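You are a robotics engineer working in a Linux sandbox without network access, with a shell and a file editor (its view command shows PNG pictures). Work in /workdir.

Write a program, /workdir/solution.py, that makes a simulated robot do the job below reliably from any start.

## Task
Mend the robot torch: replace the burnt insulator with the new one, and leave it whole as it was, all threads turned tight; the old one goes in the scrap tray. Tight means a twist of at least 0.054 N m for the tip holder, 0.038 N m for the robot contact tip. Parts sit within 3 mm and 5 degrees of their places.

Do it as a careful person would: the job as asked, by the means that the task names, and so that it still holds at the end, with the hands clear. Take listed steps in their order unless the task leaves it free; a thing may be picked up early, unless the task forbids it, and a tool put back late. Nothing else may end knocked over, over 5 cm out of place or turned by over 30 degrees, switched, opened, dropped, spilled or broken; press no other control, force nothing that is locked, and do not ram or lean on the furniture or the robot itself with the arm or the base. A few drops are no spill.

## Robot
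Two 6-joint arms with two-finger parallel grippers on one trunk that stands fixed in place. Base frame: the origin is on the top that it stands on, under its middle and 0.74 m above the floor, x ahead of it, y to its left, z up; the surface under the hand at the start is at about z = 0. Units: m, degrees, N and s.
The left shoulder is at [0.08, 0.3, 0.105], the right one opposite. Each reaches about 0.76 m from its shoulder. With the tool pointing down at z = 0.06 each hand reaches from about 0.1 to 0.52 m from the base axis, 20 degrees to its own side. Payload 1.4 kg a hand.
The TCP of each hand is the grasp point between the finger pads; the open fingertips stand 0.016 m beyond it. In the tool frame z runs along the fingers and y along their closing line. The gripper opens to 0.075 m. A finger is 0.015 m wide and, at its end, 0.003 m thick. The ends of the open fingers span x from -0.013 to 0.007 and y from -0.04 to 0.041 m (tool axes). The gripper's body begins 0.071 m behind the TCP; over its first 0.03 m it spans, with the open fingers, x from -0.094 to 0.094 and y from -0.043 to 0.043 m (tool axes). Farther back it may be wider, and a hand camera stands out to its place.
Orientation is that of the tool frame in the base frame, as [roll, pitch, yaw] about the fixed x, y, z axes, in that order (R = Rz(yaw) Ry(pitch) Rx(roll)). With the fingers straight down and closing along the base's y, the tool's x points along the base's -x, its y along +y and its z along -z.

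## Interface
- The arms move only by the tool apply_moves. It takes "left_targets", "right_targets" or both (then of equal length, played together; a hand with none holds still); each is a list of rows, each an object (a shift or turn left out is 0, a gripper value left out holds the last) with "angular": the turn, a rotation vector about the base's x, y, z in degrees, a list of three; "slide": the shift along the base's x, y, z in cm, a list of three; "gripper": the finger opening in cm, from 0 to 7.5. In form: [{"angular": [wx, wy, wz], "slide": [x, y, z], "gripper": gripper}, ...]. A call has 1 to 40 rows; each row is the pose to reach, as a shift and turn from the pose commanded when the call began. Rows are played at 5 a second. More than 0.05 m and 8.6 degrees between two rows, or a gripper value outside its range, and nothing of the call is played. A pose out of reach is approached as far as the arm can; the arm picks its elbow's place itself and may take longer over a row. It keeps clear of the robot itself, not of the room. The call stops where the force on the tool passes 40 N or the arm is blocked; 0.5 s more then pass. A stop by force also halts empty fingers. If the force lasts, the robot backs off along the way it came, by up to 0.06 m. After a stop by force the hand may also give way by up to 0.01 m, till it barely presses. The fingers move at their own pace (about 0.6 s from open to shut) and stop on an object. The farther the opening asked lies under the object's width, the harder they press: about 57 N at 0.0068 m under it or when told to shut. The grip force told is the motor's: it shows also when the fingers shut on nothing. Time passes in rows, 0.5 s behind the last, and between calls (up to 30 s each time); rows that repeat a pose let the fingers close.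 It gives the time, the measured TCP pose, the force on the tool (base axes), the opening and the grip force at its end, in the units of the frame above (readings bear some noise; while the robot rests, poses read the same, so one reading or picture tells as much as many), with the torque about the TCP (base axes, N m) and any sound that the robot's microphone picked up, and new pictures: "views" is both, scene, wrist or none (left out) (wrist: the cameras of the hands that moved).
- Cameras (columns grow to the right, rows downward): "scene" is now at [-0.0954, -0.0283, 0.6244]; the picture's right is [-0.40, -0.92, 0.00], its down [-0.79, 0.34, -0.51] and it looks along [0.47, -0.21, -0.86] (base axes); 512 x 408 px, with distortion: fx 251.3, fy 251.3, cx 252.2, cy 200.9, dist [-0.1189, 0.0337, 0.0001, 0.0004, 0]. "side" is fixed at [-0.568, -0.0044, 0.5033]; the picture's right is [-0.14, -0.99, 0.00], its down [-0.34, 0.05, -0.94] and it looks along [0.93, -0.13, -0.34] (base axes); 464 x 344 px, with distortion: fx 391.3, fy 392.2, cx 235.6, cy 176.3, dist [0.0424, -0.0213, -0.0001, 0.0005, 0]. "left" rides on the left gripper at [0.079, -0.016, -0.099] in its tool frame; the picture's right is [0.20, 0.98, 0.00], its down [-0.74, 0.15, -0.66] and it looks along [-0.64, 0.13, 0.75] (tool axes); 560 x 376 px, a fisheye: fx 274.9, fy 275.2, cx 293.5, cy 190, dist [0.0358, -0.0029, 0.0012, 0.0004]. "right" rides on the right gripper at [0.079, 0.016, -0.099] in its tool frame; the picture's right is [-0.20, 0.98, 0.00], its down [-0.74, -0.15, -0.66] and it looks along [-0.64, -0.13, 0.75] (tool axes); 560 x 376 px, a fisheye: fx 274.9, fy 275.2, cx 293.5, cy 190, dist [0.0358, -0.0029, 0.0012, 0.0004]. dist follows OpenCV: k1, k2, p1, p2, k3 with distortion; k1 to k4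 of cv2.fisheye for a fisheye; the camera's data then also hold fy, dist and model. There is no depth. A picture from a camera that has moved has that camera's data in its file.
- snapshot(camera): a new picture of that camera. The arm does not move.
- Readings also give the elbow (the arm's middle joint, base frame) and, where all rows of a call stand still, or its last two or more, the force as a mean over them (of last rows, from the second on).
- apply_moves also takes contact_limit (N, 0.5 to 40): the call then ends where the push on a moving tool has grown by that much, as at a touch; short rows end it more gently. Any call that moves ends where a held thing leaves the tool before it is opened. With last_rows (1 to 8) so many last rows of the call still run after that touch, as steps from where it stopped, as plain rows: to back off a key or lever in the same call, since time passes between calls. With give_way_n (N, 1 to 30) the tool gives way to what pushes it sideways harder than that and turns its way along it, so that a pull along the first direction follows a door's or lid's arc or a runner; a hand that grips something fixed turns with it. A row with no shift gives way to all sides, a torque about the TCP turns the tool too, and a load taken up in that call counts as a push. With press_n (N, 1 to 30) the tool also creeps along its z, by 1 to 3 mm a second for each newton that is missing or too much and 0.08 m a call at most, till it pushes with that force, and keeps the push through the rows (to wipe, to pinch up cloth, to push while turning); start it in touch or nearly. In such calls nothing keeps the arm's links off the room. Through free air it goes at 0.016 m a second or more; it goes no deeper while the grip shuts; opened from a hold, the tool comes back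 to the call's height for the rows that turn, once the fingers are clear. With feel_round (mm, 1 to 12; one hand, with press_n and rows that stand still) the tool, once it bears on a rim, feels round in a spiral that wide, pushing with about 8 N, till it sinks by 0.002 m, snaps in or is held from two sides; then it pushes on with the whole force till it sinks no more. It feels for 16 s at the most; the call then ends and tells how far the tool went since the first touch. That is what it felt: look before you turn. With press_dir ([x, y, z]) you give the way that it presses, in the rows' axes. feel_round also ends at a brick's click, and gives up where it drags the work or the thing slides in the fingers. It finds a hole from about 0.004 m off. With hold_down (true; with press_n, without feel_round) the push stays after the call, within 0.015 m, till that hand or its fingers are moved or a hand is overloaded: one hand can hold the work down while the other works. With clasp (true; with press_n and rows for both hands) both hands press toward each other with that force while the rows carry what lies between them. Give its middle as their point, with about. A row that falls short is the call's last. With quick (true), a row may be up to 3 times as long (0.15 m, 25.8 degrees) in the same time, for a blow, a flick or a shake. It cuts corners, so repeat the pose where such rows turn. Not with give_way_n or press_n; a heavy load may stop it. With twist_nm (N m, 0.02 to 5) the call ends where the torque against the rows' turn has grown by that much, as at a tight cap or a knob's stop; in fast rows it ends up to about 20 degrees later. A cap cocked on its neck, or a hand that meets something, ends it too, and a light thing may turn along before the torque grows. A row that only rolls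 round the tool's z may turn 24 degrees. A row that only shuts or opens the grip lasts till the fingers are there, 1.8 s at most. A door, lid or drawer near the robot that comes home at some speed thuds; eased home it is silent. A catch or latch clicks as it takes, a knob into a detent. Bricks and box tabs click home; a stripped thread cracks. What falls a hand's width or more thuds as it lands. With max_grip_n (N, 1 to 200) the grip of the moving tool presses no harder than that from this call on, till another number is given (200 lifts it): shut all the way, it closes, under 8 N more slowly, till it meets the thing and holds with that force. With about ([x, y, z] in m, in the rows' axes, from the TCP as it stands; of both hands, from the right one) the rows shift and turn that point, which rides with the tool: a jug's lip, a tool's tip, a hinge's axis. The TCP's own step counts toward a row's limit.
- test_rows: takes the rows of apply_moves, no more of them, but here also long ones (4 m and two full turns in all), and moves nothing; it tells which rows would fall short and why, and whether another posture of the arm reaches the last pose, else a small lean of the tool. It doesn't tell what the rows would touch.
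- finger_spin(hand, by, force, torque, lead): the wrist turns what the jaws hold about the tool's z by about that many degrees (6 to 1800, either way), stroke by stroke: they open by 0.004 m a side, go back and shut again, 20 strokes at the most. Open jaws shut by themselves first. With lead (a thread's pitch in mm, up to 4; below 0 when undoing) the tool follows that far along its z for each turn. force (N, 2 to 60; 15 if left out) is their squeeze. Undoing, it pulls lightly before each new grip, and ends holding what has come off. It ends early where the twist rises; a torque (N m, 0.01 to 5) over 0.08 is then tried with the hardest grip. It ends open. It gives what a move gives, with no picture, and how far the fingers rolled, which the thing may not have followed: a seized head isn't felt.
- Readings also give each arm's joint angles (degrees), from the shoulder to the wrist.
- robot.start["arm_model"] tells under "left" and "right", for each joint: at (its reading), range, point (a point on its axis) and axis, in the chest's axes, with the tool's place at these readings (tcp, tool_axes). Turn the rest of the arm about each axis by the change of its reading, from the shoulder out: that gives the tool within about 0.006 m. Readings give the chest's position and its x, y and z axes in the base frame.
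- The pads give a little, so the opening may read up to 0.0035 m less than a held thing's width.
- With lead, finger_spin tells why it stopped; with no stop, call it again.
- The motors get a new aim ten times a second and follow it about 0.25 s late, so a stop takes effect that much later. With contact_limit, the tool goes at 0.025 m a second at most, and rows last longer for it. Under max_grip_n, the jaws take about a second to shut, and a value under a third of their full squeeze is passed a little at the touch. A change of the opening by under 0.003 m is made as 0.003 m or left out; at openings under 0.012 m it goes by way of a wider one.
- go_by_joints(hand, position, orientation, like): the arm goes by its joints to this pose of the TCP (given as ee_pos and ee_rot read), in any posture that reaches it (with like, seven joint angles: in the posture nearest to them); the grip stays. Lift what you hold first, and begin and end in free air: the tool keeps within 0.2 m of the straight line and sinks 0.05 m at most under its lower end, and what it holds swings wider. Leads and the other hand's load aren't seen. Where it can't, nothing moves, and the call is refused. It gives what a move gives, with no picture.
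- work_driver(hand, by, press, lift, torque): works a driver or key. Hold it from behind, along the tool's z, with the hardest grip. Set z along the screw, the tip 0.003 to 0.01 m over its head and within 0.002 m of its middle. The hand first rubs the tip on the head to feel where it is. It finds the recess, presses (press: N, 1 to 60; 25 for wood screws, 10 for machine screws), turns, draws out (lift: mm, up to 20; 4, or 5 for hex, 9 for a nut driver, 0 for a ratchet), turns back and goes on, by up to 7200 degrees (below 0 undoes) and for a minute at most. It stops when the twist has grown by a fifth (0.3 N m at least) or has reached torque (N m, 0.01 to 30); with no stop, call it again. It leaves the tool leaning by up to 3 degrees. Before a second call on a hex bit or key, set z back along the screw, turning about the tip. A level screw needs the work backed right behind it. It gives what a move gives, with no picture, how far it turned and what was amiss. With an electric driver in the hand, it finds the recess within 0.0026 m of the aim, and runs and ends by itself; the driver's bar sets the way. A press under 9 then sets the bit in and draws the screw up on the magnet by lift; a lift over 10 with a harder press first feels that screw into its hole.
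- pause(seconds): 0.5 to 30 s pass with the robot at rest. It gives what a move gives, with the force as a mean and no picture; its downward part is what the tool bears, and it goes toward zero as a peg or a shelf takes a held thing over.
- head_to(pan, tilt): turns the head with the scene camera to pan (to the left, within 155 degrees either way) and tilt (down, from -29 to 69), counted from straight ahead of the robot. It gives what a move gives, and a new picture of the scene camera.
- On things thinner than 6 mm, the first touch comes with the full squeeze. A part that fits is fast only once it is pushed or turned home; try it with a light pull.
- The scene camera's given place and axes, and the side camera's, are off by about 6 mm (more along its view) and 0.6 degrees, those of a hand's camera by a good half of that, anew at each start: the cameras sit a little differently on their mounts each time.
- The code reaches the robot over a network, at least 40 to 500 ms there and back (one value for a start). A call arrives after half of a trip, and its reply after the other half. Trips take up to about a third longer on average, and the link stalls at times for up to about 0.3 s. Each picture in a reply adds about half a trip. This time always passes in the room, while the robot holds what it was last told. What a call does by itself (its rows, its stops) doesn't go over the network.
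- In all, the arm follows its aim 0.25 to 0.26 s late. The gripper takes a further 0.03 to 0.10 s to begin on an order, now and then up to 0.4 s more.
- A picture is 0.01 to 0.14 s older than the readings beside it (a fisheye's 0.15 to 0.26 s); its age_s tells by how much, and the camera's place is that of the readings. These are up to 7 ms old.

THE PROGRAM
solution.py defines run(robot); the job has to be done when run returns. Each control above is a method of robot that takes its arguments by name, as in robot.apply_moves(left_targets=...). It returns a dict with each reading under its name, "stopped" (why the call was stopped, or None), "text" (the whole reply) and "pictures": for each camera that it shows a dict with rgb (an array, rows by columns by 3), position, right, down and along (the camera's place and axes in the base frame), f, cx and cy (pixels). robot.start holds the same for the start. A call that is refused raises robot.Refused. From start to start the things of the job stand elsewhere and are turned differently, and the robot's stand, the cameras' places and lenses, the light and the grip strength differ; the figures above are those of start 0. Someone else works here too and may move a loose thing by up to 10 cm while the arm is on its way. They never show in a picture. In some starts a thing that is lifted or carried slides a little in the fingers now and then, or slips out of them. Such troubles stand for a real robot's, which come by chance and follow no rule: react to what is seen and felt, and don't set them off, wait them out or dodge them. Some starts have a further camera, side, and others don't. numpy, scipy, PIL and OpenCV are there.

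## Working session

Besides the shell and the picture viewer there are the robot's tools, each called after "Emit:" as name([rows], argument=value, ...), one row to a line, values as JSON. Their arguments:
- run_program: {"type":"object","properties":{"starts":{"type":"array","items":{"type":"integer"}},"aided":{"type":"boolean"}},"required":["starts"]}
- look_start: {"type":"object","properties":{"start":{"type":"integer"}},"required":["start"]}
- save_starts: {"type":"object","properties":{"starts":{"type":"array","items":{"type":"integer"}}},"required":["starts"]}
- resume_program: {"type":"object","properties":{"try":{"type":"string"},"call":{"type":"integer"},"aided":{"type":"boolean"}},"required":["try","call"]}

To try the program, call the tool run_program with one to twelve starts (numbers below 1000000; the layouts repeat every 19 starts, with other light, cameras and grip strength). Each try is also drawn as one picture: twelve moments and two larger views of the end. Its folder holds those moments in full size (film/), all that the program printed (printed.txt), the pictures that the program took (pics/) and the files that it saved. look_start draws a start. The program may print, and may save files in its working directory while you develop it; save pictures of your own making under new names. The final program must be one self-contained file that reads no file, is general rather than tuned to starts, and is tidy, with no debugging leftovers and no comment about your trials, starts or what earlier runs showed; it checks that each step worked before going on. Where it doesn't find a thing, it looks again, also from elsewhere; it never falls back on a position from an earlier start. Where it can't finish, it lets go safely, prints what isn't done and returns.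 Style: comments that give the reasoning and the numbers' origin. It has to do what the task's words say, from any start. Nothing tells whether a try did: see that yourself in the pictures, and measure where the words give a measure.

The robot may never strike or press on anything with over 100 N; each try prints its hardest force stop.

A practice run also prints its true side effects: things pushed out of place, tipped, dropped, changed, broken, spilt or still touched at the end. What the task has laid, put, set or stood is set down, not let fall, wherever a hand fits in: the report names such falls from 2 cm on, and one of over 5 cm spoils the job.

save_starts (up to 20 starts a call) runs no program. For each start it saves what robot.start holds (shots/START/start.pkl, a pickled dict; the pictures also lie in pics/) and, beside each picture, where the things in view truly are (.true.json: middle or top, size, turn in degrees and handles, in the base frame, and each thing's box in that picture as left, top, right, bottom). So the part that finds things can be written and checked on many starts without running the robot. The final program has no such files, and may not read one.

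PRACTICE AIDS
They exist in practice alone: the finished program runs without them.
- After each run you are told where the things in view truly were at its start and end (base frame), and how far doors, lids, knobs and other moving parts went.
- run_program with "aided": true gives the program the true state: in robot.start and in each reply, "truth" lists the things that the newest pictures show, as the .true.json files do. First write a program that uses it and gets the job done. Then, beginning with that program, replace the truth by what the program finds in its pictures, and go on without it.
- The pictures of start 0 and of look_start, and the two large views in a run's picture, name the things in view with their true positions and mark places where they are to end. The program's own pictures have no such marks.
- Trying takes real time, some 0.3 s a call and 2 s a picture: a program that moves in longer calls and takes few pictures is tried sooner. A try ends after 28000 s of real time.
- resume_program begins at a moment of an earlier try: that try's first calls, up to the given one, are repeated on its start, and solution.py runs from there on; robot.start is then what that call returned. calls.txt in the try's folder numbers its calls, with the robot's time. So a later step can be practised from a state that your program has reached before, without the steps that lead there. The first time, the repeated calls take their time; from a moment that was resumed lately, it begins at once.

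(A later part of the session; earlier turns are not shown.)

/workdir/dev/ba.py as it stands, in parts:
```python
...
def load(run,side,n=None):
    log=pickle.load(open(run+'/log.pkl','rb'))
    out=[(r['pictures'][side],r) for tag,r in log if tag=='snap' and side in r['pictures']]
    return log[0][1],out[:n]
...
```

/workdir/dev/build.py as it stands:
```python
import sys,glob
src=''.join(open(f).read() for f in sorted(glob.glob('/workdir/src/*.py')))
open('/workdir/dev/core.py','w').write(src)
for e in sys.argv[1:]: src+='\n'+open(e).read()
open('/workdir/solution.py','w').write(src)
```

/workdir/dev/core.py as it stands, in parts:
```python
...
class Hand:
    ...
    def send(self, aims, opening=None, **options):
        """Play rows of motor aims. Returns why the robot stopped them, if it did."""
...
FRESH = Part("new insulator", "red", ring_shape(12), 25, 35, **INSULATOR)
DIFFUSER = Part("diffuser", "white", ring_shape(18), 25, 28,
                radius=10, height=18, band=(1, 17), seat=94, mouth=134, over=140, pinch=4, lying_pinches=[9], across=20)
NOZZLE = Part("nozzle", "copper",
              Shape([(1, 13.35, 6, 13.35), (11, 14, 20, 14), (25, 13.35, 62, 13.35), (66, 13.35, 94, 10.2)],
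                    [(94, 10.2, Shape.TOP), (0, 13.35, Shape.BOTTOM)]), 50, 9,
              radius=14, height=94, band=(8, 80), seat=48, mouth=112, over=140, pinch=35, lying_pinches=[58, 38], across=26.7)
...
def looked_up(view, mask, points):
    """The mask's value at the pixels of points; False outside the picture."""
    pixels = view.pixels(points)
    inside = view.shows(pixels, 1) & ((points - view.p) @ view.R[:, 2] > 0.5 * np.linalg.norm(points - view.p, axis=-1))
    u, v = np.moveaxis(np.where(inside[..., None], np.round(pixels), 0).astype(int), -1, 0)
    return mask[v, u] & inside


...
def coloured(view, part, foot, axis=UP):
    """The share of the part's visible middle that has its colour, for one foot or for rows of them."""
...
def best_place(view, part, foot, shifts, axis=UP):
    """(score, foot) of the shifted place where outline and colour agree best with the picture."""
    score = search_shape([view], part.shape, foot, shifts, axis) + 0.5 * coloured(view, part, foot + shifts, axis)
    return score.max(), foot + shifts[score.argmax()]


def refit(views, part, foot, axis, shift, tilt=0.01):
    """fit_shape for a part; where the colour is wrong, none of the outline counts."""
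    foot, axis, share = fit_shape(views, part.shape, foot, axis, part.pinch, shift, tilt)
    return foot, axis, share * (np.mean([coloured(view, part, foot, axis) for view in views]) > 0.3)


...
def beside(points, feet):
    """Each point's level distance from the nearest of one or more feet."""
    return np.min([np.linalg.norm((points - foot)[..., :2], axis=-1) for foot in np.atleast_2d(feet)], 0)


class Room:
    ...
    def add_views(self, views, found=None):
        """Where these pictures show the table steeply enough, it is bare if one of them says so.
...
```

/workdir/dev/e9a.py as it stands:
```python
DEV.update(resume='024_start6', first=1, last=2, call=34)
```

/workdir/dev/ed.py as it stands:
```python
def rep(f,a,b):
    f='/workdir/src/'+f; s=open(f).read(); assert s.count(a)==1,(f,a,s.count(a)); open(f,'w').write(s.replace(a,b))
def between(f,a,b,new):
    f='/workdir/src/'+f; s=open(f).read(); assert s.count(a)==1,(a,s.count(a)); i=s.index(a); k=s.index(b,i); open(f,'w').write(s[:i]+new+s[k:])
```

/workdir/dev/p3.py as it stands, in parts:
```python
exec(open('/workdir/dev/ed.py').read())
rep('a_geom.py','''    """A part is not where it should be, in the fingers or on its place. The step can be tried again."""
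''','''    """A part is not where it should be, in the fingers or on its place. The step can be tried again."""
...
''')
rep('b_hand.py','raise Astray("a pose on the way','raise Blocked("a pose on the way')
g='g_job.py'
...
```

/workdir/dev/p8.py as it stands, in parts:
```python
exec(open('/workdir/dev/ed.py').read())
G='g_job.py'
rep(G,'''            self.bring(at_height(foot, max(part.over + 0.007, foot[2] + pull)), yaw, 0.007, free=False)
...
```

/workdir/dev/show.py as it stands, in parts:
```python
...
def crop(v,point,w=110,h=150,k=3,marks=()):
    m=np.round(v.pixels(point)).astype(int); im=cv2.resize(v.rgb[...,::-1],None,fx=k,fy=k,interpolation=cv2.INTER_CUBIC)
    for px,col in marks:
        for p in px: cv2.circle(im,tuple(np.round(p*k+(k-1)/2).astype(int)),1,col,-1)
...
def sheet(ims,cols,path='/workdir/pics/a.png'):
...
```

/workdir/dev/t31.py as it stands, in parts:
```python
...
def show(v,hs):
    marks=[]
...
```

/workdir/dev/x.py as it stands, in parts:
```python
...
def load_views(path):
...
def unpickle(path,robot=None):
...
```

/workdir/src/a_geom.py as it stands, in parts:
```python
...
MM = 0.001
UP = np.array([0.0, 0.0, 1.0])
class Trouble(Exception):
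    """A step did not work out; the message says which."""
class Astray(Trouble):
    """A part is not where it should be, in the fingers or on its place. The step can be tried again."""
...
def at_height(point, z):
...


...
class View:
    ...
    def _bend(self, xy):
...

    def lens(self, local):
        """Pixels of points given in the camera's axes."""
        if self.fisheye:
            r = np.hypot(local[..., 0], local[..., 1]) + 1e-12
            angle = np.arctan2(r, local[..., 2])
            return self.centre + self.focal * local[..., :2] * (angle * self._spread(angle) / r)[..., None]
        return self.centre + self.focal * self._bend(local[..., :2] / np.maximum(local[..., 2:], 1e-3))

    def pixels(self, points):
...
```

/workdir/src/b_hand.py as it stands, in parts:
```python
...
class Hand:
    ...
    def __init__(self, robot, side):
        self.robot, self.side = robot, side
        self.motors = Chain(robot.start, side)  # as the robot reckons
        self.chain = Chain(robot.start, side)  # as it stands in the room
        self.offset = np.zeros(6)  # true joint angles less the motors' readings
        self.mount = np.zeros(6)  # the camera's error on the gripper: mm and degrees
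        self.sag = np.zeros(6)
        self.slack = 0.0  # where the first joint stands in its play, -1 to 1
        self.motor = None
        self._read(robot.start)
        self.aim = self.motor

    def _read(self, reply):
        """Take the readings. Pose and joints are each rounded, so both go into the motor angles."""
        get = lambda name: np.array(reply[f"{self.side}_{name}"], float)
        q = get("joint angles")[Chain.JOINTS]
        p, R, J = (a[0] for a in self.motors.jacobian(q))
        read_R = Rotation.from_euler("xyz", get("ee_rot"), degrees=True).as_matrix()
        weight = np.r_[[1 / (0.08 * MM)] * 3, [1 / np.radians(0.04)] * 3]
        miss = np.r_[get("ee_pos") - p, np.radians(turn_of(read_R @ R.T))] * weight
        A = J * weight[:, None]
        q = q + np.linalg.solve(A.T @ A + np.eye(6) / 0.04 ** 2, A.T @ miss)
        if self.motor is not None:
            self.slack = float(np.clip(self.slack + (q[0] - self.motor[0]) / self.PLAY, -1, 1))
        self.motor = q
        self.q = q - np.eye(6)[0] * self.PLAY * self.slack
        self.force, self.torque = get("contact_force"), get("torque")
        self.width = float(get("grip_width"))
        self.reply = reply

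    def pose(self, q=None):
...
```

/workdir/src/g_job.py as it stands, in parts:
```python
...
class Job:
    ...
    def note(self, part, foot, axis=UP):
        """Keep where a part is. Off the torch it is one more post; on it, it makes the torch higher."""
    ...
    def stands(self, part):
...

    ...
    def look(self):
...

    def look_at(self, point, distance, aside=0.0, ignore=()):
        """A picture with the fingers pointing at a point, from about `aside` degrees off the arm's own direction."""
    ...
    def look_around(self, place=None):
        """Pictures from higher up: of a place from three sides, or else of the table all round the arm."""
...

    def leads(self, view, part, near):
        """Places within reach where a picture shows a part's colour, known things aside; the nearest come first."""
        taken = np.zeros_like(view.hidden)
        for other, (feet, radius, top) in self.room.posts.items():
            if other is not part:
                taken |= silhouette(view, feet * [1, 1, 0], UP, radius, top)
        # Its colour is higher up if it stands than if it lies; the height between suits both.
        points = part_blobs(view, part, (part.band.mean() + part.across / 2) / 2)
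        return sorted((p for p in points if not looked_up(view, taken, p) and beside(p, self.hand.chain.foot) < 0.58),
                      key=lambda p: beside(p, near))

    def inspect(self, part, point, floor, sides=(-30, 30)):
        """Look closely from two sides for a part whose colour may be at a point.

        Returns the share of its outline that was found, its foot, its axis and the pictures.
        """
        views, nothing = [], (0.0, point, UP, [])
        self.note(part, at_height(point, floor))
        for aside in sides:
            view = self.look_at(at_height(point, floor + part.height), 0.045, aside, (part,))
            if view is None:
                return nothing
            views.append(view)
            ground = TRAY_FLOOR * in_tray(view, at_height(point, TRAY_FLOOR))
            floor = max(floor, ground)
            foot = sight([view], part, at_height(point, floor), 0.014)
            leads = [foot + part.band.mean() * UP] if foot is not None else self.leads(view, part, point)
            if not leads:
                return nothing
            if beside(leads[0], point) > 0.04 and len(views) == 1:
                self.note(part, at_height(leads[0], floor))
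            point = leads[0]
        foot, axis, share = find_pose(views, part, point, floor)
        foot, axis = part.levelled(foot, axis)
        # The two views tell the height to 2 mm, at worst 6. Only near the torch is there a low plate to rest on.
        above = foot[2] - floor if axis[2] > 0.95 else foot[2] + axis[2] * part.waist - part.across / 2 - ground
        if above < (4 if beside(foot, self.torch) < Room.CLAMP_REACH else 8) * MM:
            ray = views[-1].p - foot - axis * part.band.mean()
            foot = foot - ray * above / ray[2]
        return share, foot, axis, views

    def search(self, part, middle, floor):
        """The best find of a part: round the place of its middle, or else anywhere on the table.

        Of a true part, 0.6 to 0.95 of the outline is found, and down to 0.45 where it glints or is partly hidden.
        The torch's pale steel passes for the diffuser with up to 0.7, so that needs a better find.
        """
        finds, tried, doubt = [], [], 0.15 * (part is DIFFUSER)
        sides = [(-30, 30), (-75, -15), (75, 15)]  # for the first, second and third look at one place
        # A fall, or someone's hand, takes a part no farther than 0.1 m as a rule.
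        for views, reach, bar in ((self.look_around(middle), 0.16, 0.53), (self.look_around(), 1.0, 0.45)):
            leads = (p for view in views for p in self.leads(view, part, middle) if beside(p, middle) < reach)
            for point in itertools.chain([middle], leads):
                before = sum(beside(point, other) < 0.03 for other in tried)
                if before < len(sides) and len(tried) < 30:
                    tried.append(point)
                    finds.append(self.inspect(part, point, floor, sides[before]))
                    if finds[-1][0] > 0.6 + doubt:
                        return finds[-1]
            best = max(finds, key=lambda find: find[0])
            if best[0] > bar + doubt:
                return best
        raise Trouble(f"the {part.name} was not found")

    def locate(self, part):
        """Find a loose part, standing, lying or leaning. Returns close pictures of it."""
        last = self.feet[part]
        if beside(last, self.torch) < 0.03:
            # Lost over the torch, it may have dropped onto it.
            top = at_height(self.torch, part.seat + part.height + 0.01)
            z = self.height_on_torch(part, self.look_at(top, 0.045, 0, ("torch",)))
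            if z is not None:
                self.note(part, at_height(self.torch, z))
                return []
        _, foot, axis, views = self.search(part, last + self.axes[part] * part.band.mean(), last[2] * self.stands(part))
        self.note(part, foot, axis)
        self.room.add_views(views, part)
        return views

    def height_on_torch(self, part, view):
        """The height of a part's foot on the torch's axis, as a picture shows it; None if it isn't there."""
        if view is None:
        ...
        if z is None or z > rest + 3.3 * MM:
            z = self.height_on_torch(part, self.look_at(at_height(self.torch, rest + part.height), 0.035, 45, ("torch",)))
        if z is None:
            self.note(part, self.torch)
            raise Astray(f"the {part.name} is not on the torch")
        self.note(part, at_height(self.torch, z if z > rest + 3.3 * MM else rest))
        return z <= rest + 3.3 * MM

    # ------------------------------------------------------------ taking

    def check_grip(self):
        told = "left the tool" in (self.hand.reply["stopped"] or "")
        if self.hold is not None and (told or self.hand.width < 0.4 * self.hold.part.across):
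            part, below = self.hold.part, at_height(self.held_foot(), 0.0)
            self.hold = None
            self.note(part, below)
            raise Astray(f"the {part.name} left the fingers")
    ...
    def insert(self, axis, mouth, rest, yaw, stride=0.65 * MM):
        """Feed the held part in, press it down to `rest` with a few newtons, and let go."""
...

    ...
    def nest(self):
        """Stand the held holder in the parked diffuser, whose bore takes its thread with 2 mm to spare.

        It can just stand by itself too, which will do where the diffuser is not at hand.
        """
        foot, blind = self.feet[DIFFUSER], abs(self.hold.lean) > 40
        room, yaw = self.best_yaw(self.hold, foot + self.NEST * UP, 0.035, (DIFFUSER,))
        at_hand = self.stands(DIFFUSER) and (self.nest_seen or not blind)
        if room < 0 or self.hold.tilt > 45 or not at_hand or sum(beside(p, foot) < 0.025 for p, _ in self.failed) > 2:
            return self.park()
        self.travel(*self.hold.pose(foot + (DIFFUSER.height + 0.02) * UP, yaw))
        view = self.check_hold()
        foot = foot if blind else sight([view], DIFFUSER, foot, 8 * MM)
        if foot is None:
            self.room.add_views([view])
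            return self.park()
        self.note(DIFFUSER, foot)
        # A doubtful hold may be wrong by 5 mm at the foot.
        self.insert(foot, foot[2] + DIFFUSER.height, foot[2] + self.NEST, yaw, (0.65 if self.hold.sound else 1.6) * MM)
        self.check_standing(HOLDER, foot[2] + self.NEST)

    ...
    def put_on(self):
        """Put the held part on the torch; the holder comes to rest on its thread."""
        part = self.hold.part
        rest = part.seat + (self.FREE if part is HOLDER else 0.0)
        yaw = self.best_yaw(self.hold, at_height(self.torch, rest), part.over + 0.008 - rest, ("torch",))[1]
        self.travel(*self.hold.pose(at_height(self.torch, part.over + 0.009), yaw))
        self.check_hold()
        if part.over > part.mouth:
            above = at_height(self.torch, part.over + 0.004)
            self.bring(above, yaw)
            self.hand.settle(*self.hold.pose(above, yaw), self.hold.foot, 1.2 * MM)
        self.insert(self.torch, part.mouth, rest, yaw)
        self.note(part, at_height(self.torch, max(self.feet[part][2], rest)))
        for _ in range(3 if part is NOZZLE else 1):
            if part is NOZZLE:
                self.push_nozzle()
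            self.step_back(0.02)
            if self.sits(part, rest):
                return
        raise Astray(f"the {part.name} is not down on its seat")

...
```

```bash
cd /workdir; cat > dev/p9.py <<'E'
exec(open('/workdir/dev/ed.py').read())
G='g_job.py'
rep('a_geom.py','''        return self.centre + self.focal * self._bend(local[..., :2] / np.maximum(local[..., 2:], 1e-3))
''','''        # The model holds within the picture; far outside it, it is only kept from growing without bounds.
        return self.centre + self.focal * self._bend(np.clip(local[..., :2] / np.maximum(local[..., 2:], 1e-3), -3, 3))
''')
rep('b_hand.py','''        self.motor = None
        self._read(robot.start)''','''        self.snapped = False  # whether a catch has been heard to take
        self.motor = None
        self._read(robot.start)''')
rep('b_hand.py','''        self.reply = reply
''','''        self.snapped |= "heard: snap" in reply["text"]
        self.reply = reply
''')
rep(G,'''        return sorted((p for p in points if not looked_up(view, taken, p) and beside(p, self.hand.chain.foot) < 0.58),
                      key=lambda p: beside(p, near))
''','''        return sorted((p for p in points if self.at_hand(p) and not looked_up(view, taken, p)), key=lambda p: beside(p, near))
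''')
rep(G,'''    def leads(self, view, part, near):''','''    def at_hand(self, point):
        """Whether a point of the table is within the arm's reach and not behind the robot."""
        return beside(point, self.hand.chain.foot) < 0.58 and point[0] > -0.03

    def leads(self, view, part, near):''')
rep(G,'''        at_hand = self.stands(DIFFUSER) and (self.nest_seen or not blind)
        if room < 0 or self.hold.tilt > 45 or not at_hand or''','''        ready = self.stands(DIFFUSER) and (self.nest_seen or not blind)
        if room < 0 or self.hold.tilt > 45 or not ready or''')
rep(G,'''        return share, foot, axis, views

    def search''','''        return share * self.at_hand(foot), foot, axis, views

    def search''')
between(G,'    def search(self, part','    # ------------------------------------------------------------ taking','''    def search(self, part, middle, floor):
        """Finds of a part, one after the other: at the place of its middle, round that, and anywhere on the table.

        Each comes with the share of the outline that it takes to settle for the best so far.
        Of a true part, 0.6 to 0.95 is found, and down to 0.45 where it glints or is partly hidden.
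        """
        tried, sides = [], [(-30, 30), (-75, -15), (75, 15)]  # for the first, second and third look at one place
        # A fall, or someone's hand, takes a part no farther than 0.1 m as a rule.
        for views, reach, bar in ((self.look_around(middle), 0.16, 0.53), (self.look_around(), 1.0, 0.45)):
            leads = (p for view in views for p in self.leads(view, part, middle) if beside(p, middle) < reach)
            for point in itertools.chain([middle], leads):
                before = sum(beside(point, other) < 0.03 for other in tried)
                if before < len(sides) and len(tried) < 30:
                    tried.append(point)
                    yield self.inspect(part, point, floor, sides[before]), 0.6
            yield (0.0,), bar

    def locate(self, part):
        """Find a loose part, standing, lying or leaning. Returns close pictures of it."""
        last, best = self.feet[part], (0.0,)
        over_torch = beside(last, self.torch) < 0.03
        if over_torch and self.fell_on_torch(part):
            return []
        middle = last + self.axes[part] * part.band.mean()
        for count, (find, bar) in enumerate(self.search(part, middle, last[2] * self.stands(part))):
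            best = max(best, find, key=lambda f: f[0])
            # The torch's pale steel passes for the diffuser with up to 0.7, so that needs a better find.
            if best[0] > bar + 0.15 * (part is DIFFUSER):
                _, foot, axis, views = best
                self.note(part, foot, axis)
                self.room.add_views(views, part)
                return views
            if count == 1 and self.fell_on_torch(part):
                return []
        raise Trouble(f"the {part.name} was not found")

    def fell_on_torch(self, part):
        """Look whether a lost part has dropped onto the torch. An insulator may hang askew on the stub there."""
        view = self.look_at(at_height(self.torch, part.seat + part.height + 0.01), 0.045, 0, ("torch",))
        z = self.height_on_torch(part, view)
        if z is None and view is not None and part is FRESH:
            feet = at_height(self.torch, part.seat) + np.arange(0, 14)[:, None] * MM * UP
            shares = coloured(view, part, feet)
            z = feet[shares > 0.9 * shares.max(), 2].mean() if shares.max() > 0.6 else None
        if z is not None:
            self.note(part, at_height(self.torch, z))
        return z is not None

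    def height_on_torch(self, part, view):
        """The height of a part's foot on the torch's axis, as a picture shows it; None if it isn't there."""
        if view is None:
            return None
        foot = best_place(view, part, at_height(self.torch, part.seat), np.arange(-3, 24, 0.5)[:, None] * MM * UP)[1]
        foot, _, share = refit([view], part, foot, UP, (0.4, 0.4, 3))
        return foot[2] if share > 0.35 else None

    def sits(self, part, rest):
        """Whether a part on the torch is down to its rest; in doubt, a second look from aside decides.

        Well seated parts read up to 3.3 mm high. A part on an edge is at least 9 mm high, but a nozzle
        short of its catch only 6, so that is judged more strictly unless the catch was heard.
        """
        limit = rest + (3.3 if part is NOZZLE and not self.hand.snapped else 5.0) * MM
        z = self.height_on_torch(part, self.look())
        if z is None or z > limit:
            z = self.height_on_torch(part, self.look_at(at_height(self.torch, rest + part.height), 0.035, 45, ("torch",)))
        if z is None:
            self.note(part, self.torch)
            raise Astray(f"the {part.name} is not on the torch")
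        self.note(part, at_height(self.torch, z if z > limit else rest))
        return z <= limit

''')
rep(G,'''        self.insert(self.torch, part.mouth, rest, yaw)
        self.note(part, at_height(self.torch, max(self.feet[part][2], rest)))
''','''        self.hand.snapped = False
        self.insert(self.torch, part.mouth, rest, yaw)
        self.note(part, at_height(self.torch, max(self.feet[part][2], rest)))
''')
E
python3 dev/p9.py; python3 dev/build.py; python3 - <<'E'
exec(open('/workdir/dev/show.py').read())
vs=[v for v in load_views('/workdir/runs/029_start2/all.views') if 150<v.n<160]
n,st=unpickle('/workdir/runs/029_start2/5.ck'); T=st['torch']
v=vs[0]; feet=at_height(T,FRESH.seat)+np.arange(0,14)[:,None]*MM*UP
print(v.n,coloured(v,FRESH,feet))
sheet([crop(v,at_height(T,0.085),90,110,4) for v in vs[:3]],3)
E
grep -n "heard" runs/029_start16/log.txt | head -3; python3 - <<'E'
import pickle
d=pickle.load(open([*__import__('glob').glob('/workdir/shots/*/start.pkl')][0],'rb')); print([k for k in d if 'left' not in k and 'right' not in k])
E
```

```text
152 [0.68 0.79 0.79 0.79 0.74 0.68 0.68 0.63 0.58 0.53 0.47 0.47 0.47 0.47]
5:    ![32] t=57.5 ['heard: pop']
63:    ![265] t=537.5 ['heard: thud']
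121:    ![529] t=1054.8 ['heard: snap']
['stopped', 'text', 't', 'chest position', 'chest axes', 'head pan, tilt', 'pictures', 'arm_model']
```

View /workdir/pics/a.png

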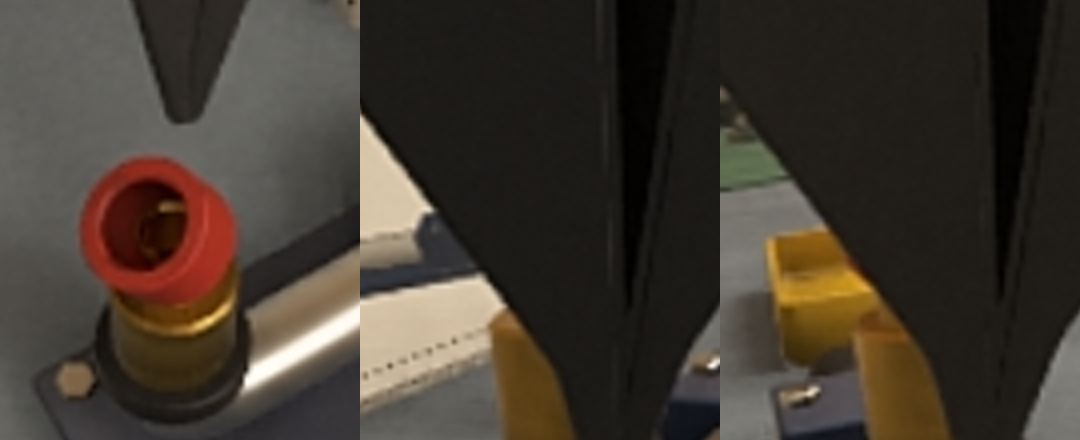

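```bash
cd /workdir; cat > dev/p10.py <<'E'
exec(open('/workdir/dev/ed.py').read())
G='g_job.py'
between(G,'    def fell_on_torch(self, part):','        if z is not None:\n            self.note(part, at_height(self.torch, z))\n        return z is not','''    def fell_on_torch(self, part):
        """Look whether a lost part has dropped onto the torch."""
        view = self.look_at(at_height(self.torch, part.seat + part.height + 0.01), 0.045, 0, ("torch",))
        z = self.height_on_torch(part, view)
        # The insulator may hang askew half way down the stub; then only its colour tells.
        askew = at_height(self.torch, part.seat + 6 * MM)
        if z is None and part is FRESH and view is not None and coloured(view, part, askew) > 0.4:
            z = askew[2]
''')
E
python3 dev/p10.py; cat > dev/lost.py <<'E'
# resume in the middle of a step, after a part was lost
_sh=Job.shift
def _lost_shift(j,part,leave):
    if 'lost' in DEV:
        d='/workdir/runs/'+DEV['resume']; n=DEV['call']
        e=[e for e in pickle.load(open(d+'/send.pkl','rb')) if e['n']<=n][-1]
        h=j.hand; h.snapped=False; h._read(j.robot.start); h.aim,h.sag=e['aim'],e['sag']; j.robot.n=n
        j.hold=None; j.note(part,np.array(DEV.pop('lost'))*MM); j.__dict__.update(DEV.get('state',{}))
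    return _sh(j,part,leave)
Job.shift=_lost_shift
E
python3 - <<'E'
import pickle
for e in pickle.load(open('/workdir/runs/029_start2/send.pkl','rb')):
    if 147<=e['n']<=152: print(e['n'],(e['p']*1000).round(),round(e['w']*1000))
E
grep -n -A8 "TEST DROP tip" runs/029_start5/log.txt | cut -c1-180; grep "^[0-9] " runs/029_start5/log.txt
echo "DEV.update(resume='029_start2', first=5, last=6, call=150, lost=(292,-178,0))" > dev/e9a.py; python3 dev/build.py dev/x.py dev/e9a.py dev/lost.py
```

```text
147 [ 188. -188.   42.] 19
148 [ 291. -178.  125.] 19
149 [ 291. -178.  124.] 27
150 [ 292. -178.  124.] 0
151 [ 287. -181.  137.] 0
152 [ 287. -181.  137.] 0
34:  TEST DROP tip holder from [307.82 194.06 101.91]
35-    ![159] t=346.2 ['e held thing left the tool; the commanded pose is now the measured one']
36->>> Trying again: the tip holder left the fingers.
37-  [161|351s] inspect tip holder at [179.95 153.95  53.  ] -> no *[0.313, 0.196, 0.097] y21.0 t0
38-  [166|359s] inspect tip holder at [179.95 153.95  53.  ] -> no *[0.313, 0.196, 0.097] y21.0 t0
39-  [171|378s] inspect tip holder at [395.31 222.57  29.55] -> no *[0.313, 0.196, 0.097] y21.0 t0
40-  [176|393s] inspect tip holder at [401.27 222.05  29.55] -> no *[0.313, 0.196, 0.097] y21.0 t0
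41-  [185|417s] inspect tip holder at [405.45 220.39  29.55] -> no *[0.313, 0.196, 0.097] y21.0 t0
42-Traceback (most recent call last):
0 find the torch (call 0, real 0s)
1 take off the nozzle (call 27, real 71s)
2 take off the diffuser (call 88, real 286s)
3 unscrew the tip holder (call 106, real 329s)
```

Emit:
resume_program(try="029_start2", call=150, aided=true)

```text
start 2: the program ran to its end; ended at 403 s after 44 calls; force stops 0; side effects: none; picture: runs/033_start2/film.png
truly, at the start (base frame, m): new insulator middle [0.194, -0.192, 0.006], turned 143.0 degrees; robot contact tip middle [0.299, -0.182, 0.123], turned -45.0 degrees; long gas nozzle middle [0.299, -0.182, 0.095], turned -45.0 degrees; scrap top [0.46, -0.398, 0.004], turned -47.0 degrees; scrap tray middle [0.46, -0.398, 0.013], turned -47.0 degrees; leaflet middle [0.554, -0.094, 0.133], turned -55.0 degrees; magnifying glass middle [0.204, 0.43, 0.009], turned -20.0 degrees; parts block middle [0.192, -0.055, 0.009], turned -22.0 degrees
truly, at the end (base frame, m): new insulator middle [0.299, -0.181, 0.076], turned -133.0 degrees; gas diffuser middle [0.437, -0.205, 0.009], turned 32.0 degrees; tip holder middle [0.435, -0.206, 0.029], turned 113.0 degrees; robot contact tip middle [0.435, -0.206, 0.058], turned 113.0 degrees; long gas nozzle middle [0.256, -0.312, 0.047], turned -30.0 degrees; burnt insulator middle [0.451, -0.385, 0.01], turned -100.0 degrees; scrap top [0.46, -0.398, 0.004], turned -47.0 degrees; parts block middle [0.192, -0.055, 0.009], turned -22.0 degrees; leaflet middle [0.554, -0.094, 0.133], turned -55.0 degrees; magnifying glass middle [0.204, 0.43, 0.009], turned -20.0 degrees; scrap tray middle [0.46, -0.398, 0.013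], turned -47.0 degrees
Trying again: the new insulator has slid in the fingers.
Trying again: the new insulator needs a better hold.
The torch is mended.
```

```bash
cd /workdir; cat runs/033_start2/log.txt | cut -c1-200
```

```text
5 fit the new insulator (call 136, real 0s)
  [152|330s] seat new insulator dz=3.5 share 0.34 *[0.297, -0.18, 0.085] y-134.0 t29
  [156|337s] grip new insulator w=18.7 lean 6.1 tilt 0 yaw -0 at [ 293.29 -178.46   76.  ]
  [159|341s] hold new insulator d=[ 0.3  -0.11  1.46] a=[-0.5   1.42] s=0.23 | wide d=[ 0.12 -0.21  7.63] a=[ 0.31 -5.1 ] s=0.91 CHANGED *[0.299, -0.182, 0.088] y-133.0 t0
>>> Trying again: the new insulator has slid in the fingers.
  [161|347s] hold new insulator d=[-0.32 -0.09  0.6 ] a=[ 0.35 -0.97] s=0.81 *[0.341, -0.051, 0.045] y-43.0 t2
  [163|350s] hold new insulator d=[-0.17 -0.05  0.35] a=[ 0.46 -1.08] s=0.85 *[0.343, -0.054, 0.013] y-43.0 t3
  [166|355s] let go at [336.3  -48.26   0.  ] r=0.37
>>> Trying again: the new insulator needs a better hold.
  [172|367s] inspect new insulator at [335.83 -48.49   6.  ] -> foot [337.34 -49.58   0.  ] axis [-0. -0.  1.] share 0.81 *[0.344, -0.053, 0.006] y-43.0 t0
  [178|378s] grip new insulator w=18.7 lean 6.0 tilt 0 yaw 75 at [337.37 -49.14   0.19]
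  [180|380s] hold new insulator d=[-0.84 -0.01  0.41] a=[-0.18 -2.52] s=0.84 *[0.344, -0.054, 0.025] y-43.0 t0
  [182|386s] hold new insulator d=[-0.41  0.03 -0.14] a=[-0.07 -2.12] s=0.79 *[0.3, -0.181, 0.096] y-133.0 t0
  [190|397s] let go at [ 293.13 -179.35   68.95] r=0.26
  [190|397s] pecks 1: (-0.7 -0.6 -0.6) dz=-1.1
  [192|399s] seat new insulator dz=-0.9 share 0.71 *[0.299, -0.181, 0.076] y-133.0 t0
>>> The torch is mended.
end real 105s cpu 2s mem 142MB
```

```bash
cd /workdir; echo "DEV.update(resume='029_start5', first=3, last=4, call=159, lost=(180,154,0), state=dict(screwed=False))" > dev/e9a.py; python3 dev/build.py dev/x.py dev/e9a.py dev/lost.py
```

```text
(no output)
```

Emit:
resume_program(try="029_start5", call=159, aided=true)

```text
start 5: the program ran to its end; ended at 543 s after 82 calls; force stops 0; side effects: none; picture: runs/034_start5/film.png
truly, at the start (base frame, m): new insulator middle [0.293, 0.084, 0.006], turned -115.0 degrees; robot contact tip middle [0.313, 0.196, 0.123], turned -135.0 degrees; long gas nozzle middle [0.313, 0.196, 0.095], turned -135.0 degrees; scrap top [0.206, 0.021, 0.004], turned -126.0 degrees; parts block middle [0.515, 0.363, 0.009], turned -168.0 degrees; leaflet middle [0.569, 0.032, 0.133], turned -146.0 degrees; scrap tray middle [0.206, 0.021, 0.013], turned -126.0 degrees
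truly, at the end (base frame, m): new insulator middle [0.293, 0.084, 0.006], turned -115.0 degrees; gas diffuser middle [0.182, 0.159, 0.009], turned 123.0 degrees; tip holder middle [0.184, 0.16, 0.029], turned 176.0 degrees; robot contact tip middle [0.184, 0.16, 0.058], turned 176.0 degrees; long gas nozzle middle [0.395, 0.308, 0.047], turned 15.0 degrees; burnt insulator middle [0.313, 0.196, 0.076], turned -135.0 degrees; scrap top [0.206, 0.021, 0.004], turned -126.0 degrees; scrap tray middle [0.206, 0.021, 0.013], turned -126.0 degrees; leaflet middle [0.569, 0.032, 0.133], turned -146.0 degrees; parts block middle [0.515, 0.363, 0.009], turned -168.0 degrees
Trying again: the tip holder did not come off.
The torch is mended.
```

```bash
cd /workdir; cat runs/034_start5/log.txt | cut -c1-200; df -h /workdir | tail -1; du -sh runs
```

```text
3 unscrew the tip holder (call 106, real 0s)
    ![160] t=347.2 ['4 at its end (1 is at the shoulder); short by 0.025 m and 0.0 degrees)']
  [163|353s] inspect tip holder at [180. 154.  53.] -> no *[0.313, 0.196, 0.097] y21.0 t0
  [174|384s] seat tip holder dz=2.7 share 0.70 *[0.313, 0.196, 0.097] y21.0 t0
  [177|389s] grip tip holder w=11.2 lean 5.9 tilt 0 yaw -0 at [309.21 191.68  75.74]
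  [180|393s] let go at [309.41 192.13  75.74] r=0.28
>>> Trying again: the tip holder did not come off.
  [223|515s] grip tip holder w=11.2 lean 5.9 tilt 0 yaw -0 at [309.6  192.55  77.  ]
  [226|518s] hold tip holder d=[-0.82 -0.18  0.98] a=[ 0.27 -0.12] s=0.72 | wide d=[-2.39  0.07  3.12] a=[0.66 1.13] s=0.71 *[0.315, 0.195, 0.11] y-156.0 t0
  [228|523s] hold tip holder d=[-0.73 -0.15  0.74] a=[ 0.14 -0.39] s=0.67 | wide d=[-1.86 -0.09  1.86] a=[ 0.47 -0.28] s=0.67 *[0.181, 0.158, 0.059] y176.0 t0
  [237|536s] let go at [179.18 155.18   9.19] r=0.20
  [237|536s] pecks 1: (-0.1 0.3 1.1) dz=0.4
>>> The torch is mended.
end real 283s cpu 3s mem 130MB
/dev/vda        252G   12G   70G  15% /
11G	runs
```

```bash
cd /workdir; python3 dev/build.py && python3 -m py_compile solution.py && echo ok; grep -n "at_hand\|snapped\|fell_on_torch\|leave_diffuser" solution.py; grep -n "text" dev/mock.py | head -5; timeout 500 python3 dev/mock.py 2>&1 | tail -5; cat dev/sum.sh
```

```text
ok
261:        self.snapped = False  # whether a catch has been heard to take
282:        self.snapped |= "heard: snap" in reply["text"]
1326:    def at_hand(self, point):
1338:        return sorted((p for p in points if self.at_hand(p) and not looked_up(view, taken, p)), key=lambda p: beside(p, near))
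1368:        return share * self.at_hand(foot), foot, axis, views
1391:        if over_torch and self.fell_on_torch(part):
1402:            if count == 1 and self.fell_on_torch(part):
1406:    def fell_on_torch(self, part):
1432:        limit = rest + (3.3 if part is NOZZLE and not self.hand.snapped else 5.0) * MM
1586:                self.leave_diffuser(yaw)
1591:    def leave_diffuser(self, yaw):
1749:        self.hand.snapped = False
2:import sys,glob,collections,io,contextlib
78:        with contextlib.redirect_stdout(out): j.persist(j.shift,part,leave)
Traceback (most recent call last):
  File "/workdir/dev/mock.py", line 85, in <module>
    ks=[int(a) for a in sys.argv[1].split(',')]; N=int(sys.argv[2]); seed0=int(sys.argv[3]) if len(sys.argv)>3 else 0
                        ~~~~~~~~^^^
IndexError: list index out of range
for d in runs/$1_*; do echo "${d#runs/}: $(grep -E 'seat ' $d/log.txt | sed -E 's/.*seat ([a-z]{3})[a-z ]* dz=([-0-9.]+) share ([0-9.]+).*/\1 \2/' | tr '\n' ' ') | $(grep twist $d/log.txt | sed -E 's/.*twist (True|False) lags.*/\1/' | tr '\n' ' ') | pecks $(grep pecks $d/log.txt | sed -E 's/.*pecks ([0-9]+).*/\1/' | tr '\n' ' ')"; done
```

```bash
cd /workdir; python3 dev/build.py dev/x.py; python3 -c "
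L=[4,6,7,8,9,12,15,17,8,1,13,10]
print([ (31000+977*i)//19*19+l for i,l in enumerate(L)])"; rm -rf runs/00* runs/01* 2>/dev/null; du -sh runs
```

```text
[30993, 31983, 32953, 33923, 34912, 35884, 36875, 37846, 38806, 39787, 40768, 41753]
7.3G	runs
```

Emit:
run_program(starts=[30993,31983,32953,33923,34912,35884,36875,37846,38806,39787,40768,41753])

```text
start 30993: the program ran to its end; ended at 638 s after 281 calls; force stops 0; side effects: none; picture: runs/035_start30993/film.png
truly, at the start (base frame, m): new insulator middle [0.164, -0.002, 0.006], turned -40.0 degrees; robot contact tip middle [0.299, -0.182, 0.123], turned -45.0 degrees; long gas nozzle middle [0.299, -0.182, 0.095], turned -45.0 degrees; scrap top [0.383, -0.119, 0.004], turned -124.0 degrees; scrap tray middle [0.383, -0.119, 0.013], turned -124.0 degrees; parts block middle [0.257, 0.037, 0.009], turned -40.0 degrees; magnifying glass middle [0.204, 0.43, 0.009], turned -20.0 degrees; leaflet middle [0.617, -0.059, 0.133], turned -49.0 degrees
truly, at the end (base frame, m): new insulator middle [0.299, -0.181, 0.076], turned -83.0 degrees; robot contact tip middle [0.299, -0.182, 0.123], turned 135.0 degrees; long gas nozzle middle [0.299, -0.182, 0.095], turned -46.0 degrees; burnt insulator middle [0.385, -0.12, 0.01], turned -118.0 degrees; scrap top [0.383, -0.119, 0.004], turned -124.0 degrees; scrap tray middle [0.383, -0.119, 0.013], turned -124.0 degrees; parts block middle [0.257, 0.037, 0.009], turned -40.0 degrees; magnifying glass middle [0.204, 0.43, 0.009], turned -20.0 degrees; leaflet middle [0.617, -0.059, 0.133], turned -49.0 degrees
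The torch is mended.

start 31983: the program ran to its end; ended at 667 s after 290 calls; force stops 0; side effects: none; picture: runs/035_start31983/film.png
truly, at the start (base frame, m): new insulator middle [0.409, 0.187, 0.006], turned -14.0 degrees; long gas nozzle middle [0.384, 0.267, 0.095], turned -135.0 degrees; scrap top [0.206, 0.085, 0.004], turned -147.0 degrees; scrap tray middle [0.206, 0.085, 0.013], turned -147.0 degrees; parts block middle [0.524, 0.314, 0.009], turned -153.0 degrees; leaflet middle [0.676, 0.115, 0.133], turned -123.0 degrees
truly, at the end (base frame, m): new insulator middle [0.384, 0.266, 0.076], turned -32.0 degrees; robot contact tip middle [0.384, 0.267, 0.123], turned 43.0 degrees; long gas nozzle middle [0.384, 0.267, 0.095], turned -138.0 degrees; burnt insulator middle [0.209, 0.082, 0.01], turned 176.0 degrees; scrap top [0.206, 0.085, 0.004], turned -147.0 degrees; parts block middle [0.524, 0.314, 0.009], turned -153.0 degrees; scrap tray middle [0.206, 0.085, 0.013], turned -147.0 degrees; leaflet middle [0.676, 0.115, 0.133], turned -123.0 degrees
The torch is mended.

start 32953: the program ran to its end; ended at 722 s after 283 calls; force stops 0; side effects: none; picture: runs/035_start32953/film.png
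truly, at the start (base frame, m): new insulator middle [0.111, -0.095, 0.006], turned 81.0 degrees; robot contact tip middle [0.299, -0.182, 0.123], turned -45.0 degrees; long gas nozzle middle [0.299, -0.182, 0.095], turned -45.0 degrees; scrap top [0.417, -0.367, 0.004], turned -76.0 degrees; scrap tray middle [0.417, -0.367, 0.013], turned -76.0 degrees; magnifying glass middle [0.204, 0.43, 0.009], turned -20.0 degrees; parts block middle [0.293, -0.062, 0.009], turned -15.0 degrees; leaflet middle [0.475, 0.037, 0.133], turned -45.0 degrees
truly, at the end (base frame, m): new insulator middle [0.299, -0.182, 0.076], turned 30.0 degrees; robot contact tip middle [0.299, -0.182, 0.123], turned -165.0 degrees; long gas nozzle middle [0.299, -0.182, 0.095], turned -45.0 degrees; burnt insulator middle [0.42, -0.365, 0.01], turned -53.0 degrees; scrap top [0.417, -0.367, 0.004], turned -76.0 degrees; magnifying glass middle [0.204, 0.43, 0.009], turned -20.0 degrees; parts block middle [0.293, -0.062, 0.009], turned -15.0 degrees; scrap tray middle [0.417, -0.367, 0.013], turned -76.0 degrees; leaflet middle [0.475, 0.037, 0.133], turned -45.0 degrees
The torch is mended.

start 33923: the program ran to its end; ended at 851 s after 318 calls; force stops 0; side effects: none; picture: runs/035_start33923/film.png
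truly, at the start (base frame, m): new insulator middle [0.28, 0.241, 0.006], turned -105.0 degrees; robot contact tip middle [0.313, 0.196, 0.123], turned -135.0 degrees; long gas nozzle middle [0.313, 0.196, 0.095], turned -135.0 degrees; scrap top [0.147, 0.137, 0.004], turned -112.0 degrees; parts block middle [0.484, 0.141, 0.009], turned -134.0 degrees; scrap tray middle [0.147, 0.137, 0.013], turned -112.0 degrees; leaflet middle [0.528, -0.051, 0.133], turned -137.0 degrees
truly, at the end (base frame, m): new insulator middle [0.313, 0.196, 0.076], turned -145.0 degrees; robot contact tip middle [0.313, 0.196, 0.123], turned 45.0 degrees; long gas nozzle middle [0.313, 0.196, 0.095], turned -131.0 degrees; burnt insulator middle [0.149, 0.147, 0.01], turned 78.0 degrees; scrap top [0.147, 0.137, 0.004], turned -112.0 degrees; parts block middle [0.484, 0.141, 0.009], turned -134.0 degrees; scrap tray middle [0.147, 0.137, 0.013], turned -112.0 degrees; leaflet middle [0.528, -0.051, 0.133], turned -137.0 degrees
Trying again: the new insulator has been moved.
The torch is mended.

start 34912: the program ran to its end; ended at 793 s after 294 calls; force stops 0; side effects: none; picture: runs/035_start34912/film.png
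truly, at the start (base frame, m): new insulator middle [0.237, -0.32, 0.006], turned 92.0 degrees; robot contact tip middle [0.299, -0.182, 0.123], turned -45.0 degrees; long gas nozzle middle [0.299, -0.182, 0.095], turned -45.0 degrees; scrap top [0.445, -0.44, 0.004], turned -18.0 degrees; magnifying glass middle [0.204, 0.43, 0.009], turned -20.0 degrees; scrap tray middle [0.445, -0.44, 0.013], turned -18.0 degrees; parts block middle [0.258, -0.068, 0.009], turned -53.0 degrees; leaflet middle [0.494, 0.044, 0.133], turned -50.0 degrees
truly, at the end (base frame, m): new insulator middle [0.299, -0.182, 0.076], turned 130.0 degrees; robot contact tip middle [0.299, -0.182, 0.123], turned -149.0 degrees; long gas nozzle middle [0.299, -0.182, 0.095], turned -48.0 degrees; burnt insulator middle [0.439, -0.439, 0.01], turned -138.0 degrees; scrap top [0.445, -0.44, 0.004], turned -18.0 degrees; magnifying glass middle [0.204, 0.43, 0.009], turned -20.0 degrees; parts block middle [0.258, -0.068, 0.009], turned -53.0 degrees; leaflet middle [0.494, 0.044, 0.133], turned -50.0 degrees; scrap tray middle [0.445, -0.44, 0.013], turned -18.0 degrees
Trying again: the burnt insulator has slid in the fingers.
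Trying again: the burnt insulator has slid in the fingers.
The torch is mended.

start 35884: the program ran to its end; ended at 690 s after 301 calls; force stops 0; side effects: none; picture: runs/035_start35884/film.png
truly, at the start (base frame, m): new insulator middle [0.334, 0.405, 0.006], turned -100.0 degrees; long gas nozzle middle [0.384, 0.267, 0.095], turned -135.0 degrees; scrap top [0.128, 0.102, 0.004], turned -168.0 degrees; scrap tray middle [0.128, 0.102, 0.013], turned -168.0 degrees; parts block middle [0.552, 0.334, 0.009], turned -152.0 degrees; leaflet middle [0.677, 0.117, 0.133], turned -125.0 degrees
truly, at the end (base frame, m): new insulator middle [0.384, 0.267, 0.076], turned -129.0 degrees; robot contact tip middle [0.384, 0.267, 0.123], turned 42.0 degrees; long gas nozzle middle [0.384, 0.267, 0.095], turned 129.0 degrees; burnt insulator middle [0.126, 0.104, 0.01], turned 141.0 degrees; scrap top [0.128, 0.102, 0.004], turned -168.0 degrees; parts block middle [0.552, 0.334, 0.009], turned -152.0 degrees; leaflet middle [0.677, 0.117, 0.133], turned -125.0 degrees; scrap tray middle [0.128, 0.102, 0.013], turned -168.0 degrees
Trying again: the nozzle has slid in the fingers.
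Trying again: the nozzle needs a better hold.
The torch is mended.

start 36875: the program ran to its end; ended at 681 s after 295 calls; force stops 0; side effects: none; picture: runs/035_start36875/film.png
truly, at the start (base frame, m): new insulator middle [0.186, -0.187, 0.006], turned -27.0 degrees; long gas nozzle middle [0.299, -0.182, 0.095], turned -45.0 degrees; scrap top [0.371, -0.414, 0.004], turned -50.0 degrees; scrap tray middle [0.371, -0.414, 0.013], turned -50.0 degrees; magnifying glass middle [0.204, 0.43, 0.009], turned -20.0 degrees; leaflet middle [0.514, 0.048, 0.133], turned -36.0 degrees; parts block middle [0.177, -0.032, 0.009], turned -81.0 degrees
truly, at the end (base frame, m): new insulator middle [0.299, -0.181, 0.076], turned -105.0 degrees; robot contact tip middle [0.299, -0.182, 0.123], turned 134.0 degrees; long gas nozzle middle [0.299, -0.182, 0.095], turned -46.0 degrees; burnt insulator middle [0.37, -0.411, 0.01], turned -33.0 degrees; scrap top [0.371, -0.414, 0.004], turned -50.0 degrees; magnifying glass middle [0.204, 0.43, 0.009], turned -20.0 degrees; parts block middle [0.177, -0.032, 0.009], turned -81.0 degrees; scrap tray middle [0.371, -0.414, 0.013], turned -50.0 degrees; leaflet middle [0.514, 0.048, 0.133], turned -36.0 degrees
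The torch is mended.

start 37846: the program ran to its end; ended at 648 s after 284 calls; force stops 0; side effects: none; picture: runs/035_start37846/film.png
truly, at the start (base frame, m): new insulator middle [0.321, -0.26, 0.006], turned 57.0 degrees; robot contact tip middle [0.334, -0.217, 0.123], turned -45.0 degrees; long gas nozzle middle [0.334, -0.217, 0.095], turned -45.0 degrees; scrap top [0.536, -0.404, 0.004], turned -67.0 degrees; magnifying glass middle [0.239, 0.395, 0.009], turned -20.0 degrees; scrap tray middle [0.536, -0.404, 0.013], turned -67.0 degrees; parts block middle [0.293, -0.079, 0.009], turned -15.0 degrees; leaflet middle [0.574, -0.08, 0.133], turned -50.0 degrees
truly, at the end (base frame, m): new insulator middle [0.335, -0.217, 0.076], turned 47.0 degrees; robot contact tip middle [0.334, -0.217, 0.123], turned 132.0 degrees; long gas nozzle middle [0.335, -0.217, 0.095], turned -45.0 degrees; burnt insulator middle [0.534, -0.389, 0.01], turned -41.0 degrees; scrap top [0.536, -0.404, 0.004], turned -67.0 degrees; magnifying glass middle [0.239, 0.395, 0.009], turned -20.0 degrees; parts block middle [0.293, -0.079, 0.009], turned -15.0 degrees; leaflet middle [0.574, -0.08, 0.133], turned -50.0 degrees; scrap tray middle [0.536, -0.404, 0.013], turned -67.0 degrees
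The torch is mended.

start 38806: the program ran to its end; ended at 686 s after 296 calls; force stops 0; side effects: none; picture: runs/035_start38806/film.png
truly, at the start (base frame, m): new insulator middle [0.28, 0.241, 0.006], turned -105.0 degrees; robot contact tip middle [0.313, 0.196, 0.123], turned -135.0 degrees; long gas nozzle middle [0.313, 0.196, 0.095], turned -135.0 degrees; scrap top [0.147, 0.137, 0.004], turned -112.0 degrees; parts block middle [0.484, 0.141, 0.009], turned -134.0 degrees; scrap tray middle [0.147, 0.137, 0.013], turned -112.0 degrees; leaflet middle [0.528, -0.051, 0.133], turned -137.0 degrees
truly, at the end (base frame, m): new insulator middle [0.313, 0.196, 0.076], turned -68.0 degrees; robot contact tip middle [0.313, 0.196, 0.123], turned 46.0 degrees; long gas nozzle middle [0.313, 0.196, 0.095], turned -134.0 degrees; burnt insulator middle [0.148, 0.146, 0.01], turned 80.0 degrees; scrap top [0.147, 0.137, 0.004], turned -112.0 degrees; parts block middle [0.484, 0.141, 0.009], turned -134.0 degrees; scrap tray middle [0.147, 0.137, 0.013], turned -112.0 degrees; leaflet middle [0.528, -0.051, 0.133], turned -137.0 degrees
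The torch is mended.

start 39787: the program ran to its end; ended at 741 s after 342 calls; force stops 0; side effects: none; picture: runs/035_start39787/film.png
truly, at the start (base frame, m): new insulator middle [0.298, 0.248, 0.006], turned 111.0 degrees; long gas nozzle middle [0.384, 0.267, 0.095], turned -135.0 degrees; scrap top [0.215, 0.157, 0.004], turned -137.0 degrees; scrap tray middle [0.215, 0.157, 0.013], turned -137.0 degrees; leaflet middle [0.654, 0.124, 0.133], turned -155.0 degrees
truly, at the end (base frame, m): new insulator middle [0.384, 0.266, 0.076], turned 12.0 degrees; robot contact tip middle [0.384, 0.267, 0.123], turned 121.0 degrees; long gas nozzle middle [0.384, 0.266, 0.095], turned -141.0 degrees; burnt insulator middle [0.218, 0.155, 0.01], turned -172.0 degrees; scrap top [0.215, 0.157, 0.004], turned -137.0 degrees; scrap tray middle [0.215, 0.157, 0.013], turned -137.0 degrees; parts block middle [0.585, 0.391, 0.009], turned -101.0 degrees; leaflet middle [0.654, 0.124, 0.133], turned -155.0 degrees
Trying again: the nozzle has slid in the fingers.
Trying again: the nozzle needs a better hold.
Trying again: the nozzle has slid in the fingers.
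Trying again: the nozzle needs a better hold.
The torch is mended.

start 40768: the program ran to its end; ended at 676 s after 276 calls; force stops 0; side effects: none; picture: runs/035_start40768/film.png
truly, at the start (base frame, m): new insulator middle [0.057, -0.077, 0.006], turned 28.0 degrees; long gas nozzle middle [0.228, -0.111, 0.095], turned -45.0 degrees; scrap top [0.352, -0.304, 0.004], turned -77.0 degrees; scrap tray middle [0.352, -0.304, 0.013], turned -77.0 degrees; magnifying glass middle [0.133, 0.501, 0.009], turned -20.0 degrees; leaflet middle [0.477, 0.03, 0.133], turned -64.0 degrees; parts block middle [0.165, 0.014, 0.009], turned -24.0 degrees
truly, at the end (base frame, m): new insulator middle [0.228, -0.111, 0.076], turned -58.0 degrees; robot contact tip middle [0.228, -0.111, 0.123], turned -164.0 degrees; long gas nozzle middle [0.228, -0.111, 0.095], turned -45.0 degrees; burnt insulator middle [0.356, -0.302, 0.01], turned -97.0 degrees; scrap top [0.352, -0.304, 0.004], turned -77.0 degrees; parts block middle [0.165, 0.014, 0.009], turned -24.0 degrees; magnifying glass middle [0.133, 0.501, 0.009], turned -20.0 degrees; scrap tray middle [0.352, -0.304, 0.013], turned -77.0 degrees; leaflet middle [0.477, 0.03, 0.133], turned -64.0 degrees
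Trying again: the tip holder has slid in the fingers.
The torch is mended.

start 41753: the program ran to its end; ended at 583 s after 272 calls; force stops 0; side effects: none; picture: runs/035_start41753/film.png
truly, at the start (base frame, m): new insulator middle [0.267, -0.253, 0.006], turned -152.0 degrees; robot contact tip middle [0.334, -0.217, 0.123], turned -45.0 degrees; long gas nozzle middle [0.334, -0.217, 0.095], turned -45.0 degrees; scrap top [0.54, -0.396, 0.004], turned -30.0 degrees; magnifying glass middle [0.239, 0.395, 0.009], turned -20.0 degrees; scrap tray middle [0.54, -0.396, 0.013], turned -30.0 degrees; leaflet middle [0.621, -0.15, 0.133], turned -33.0 degrees; parts block middle [0.143, -0.082, 0.009], turned -32.0 degrees
truly, at the end (base frame, m): new insulator middle [0.334, -0.217, 0.076], turned 166.0 degrees; robot contact tip middle [0.334, -0.217, 0.123], turned 132.0 degrees; long gas nozzle middle [0.335, -0.217, 0.095], turned -48.0 degrees; burnt insulator middle [0.532, -0.386, 0.01], turned -44.0 degrees; scrap top [0.54, -0.396, 0.004], turned -30.0 degrees; magnifying glass middle [0.239, 0.395, 0.009], turned -20.0 degrees; parts block middle [0.143, -0.082, 0.009], turned -32.0 degrees; leaflet middle [0.621, -0.15, 0.133], turned -33.0 degrees; scrap tray middle [0.54, -0.396, 0.013], turned -30.0 degrees
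The torch is mended.
```

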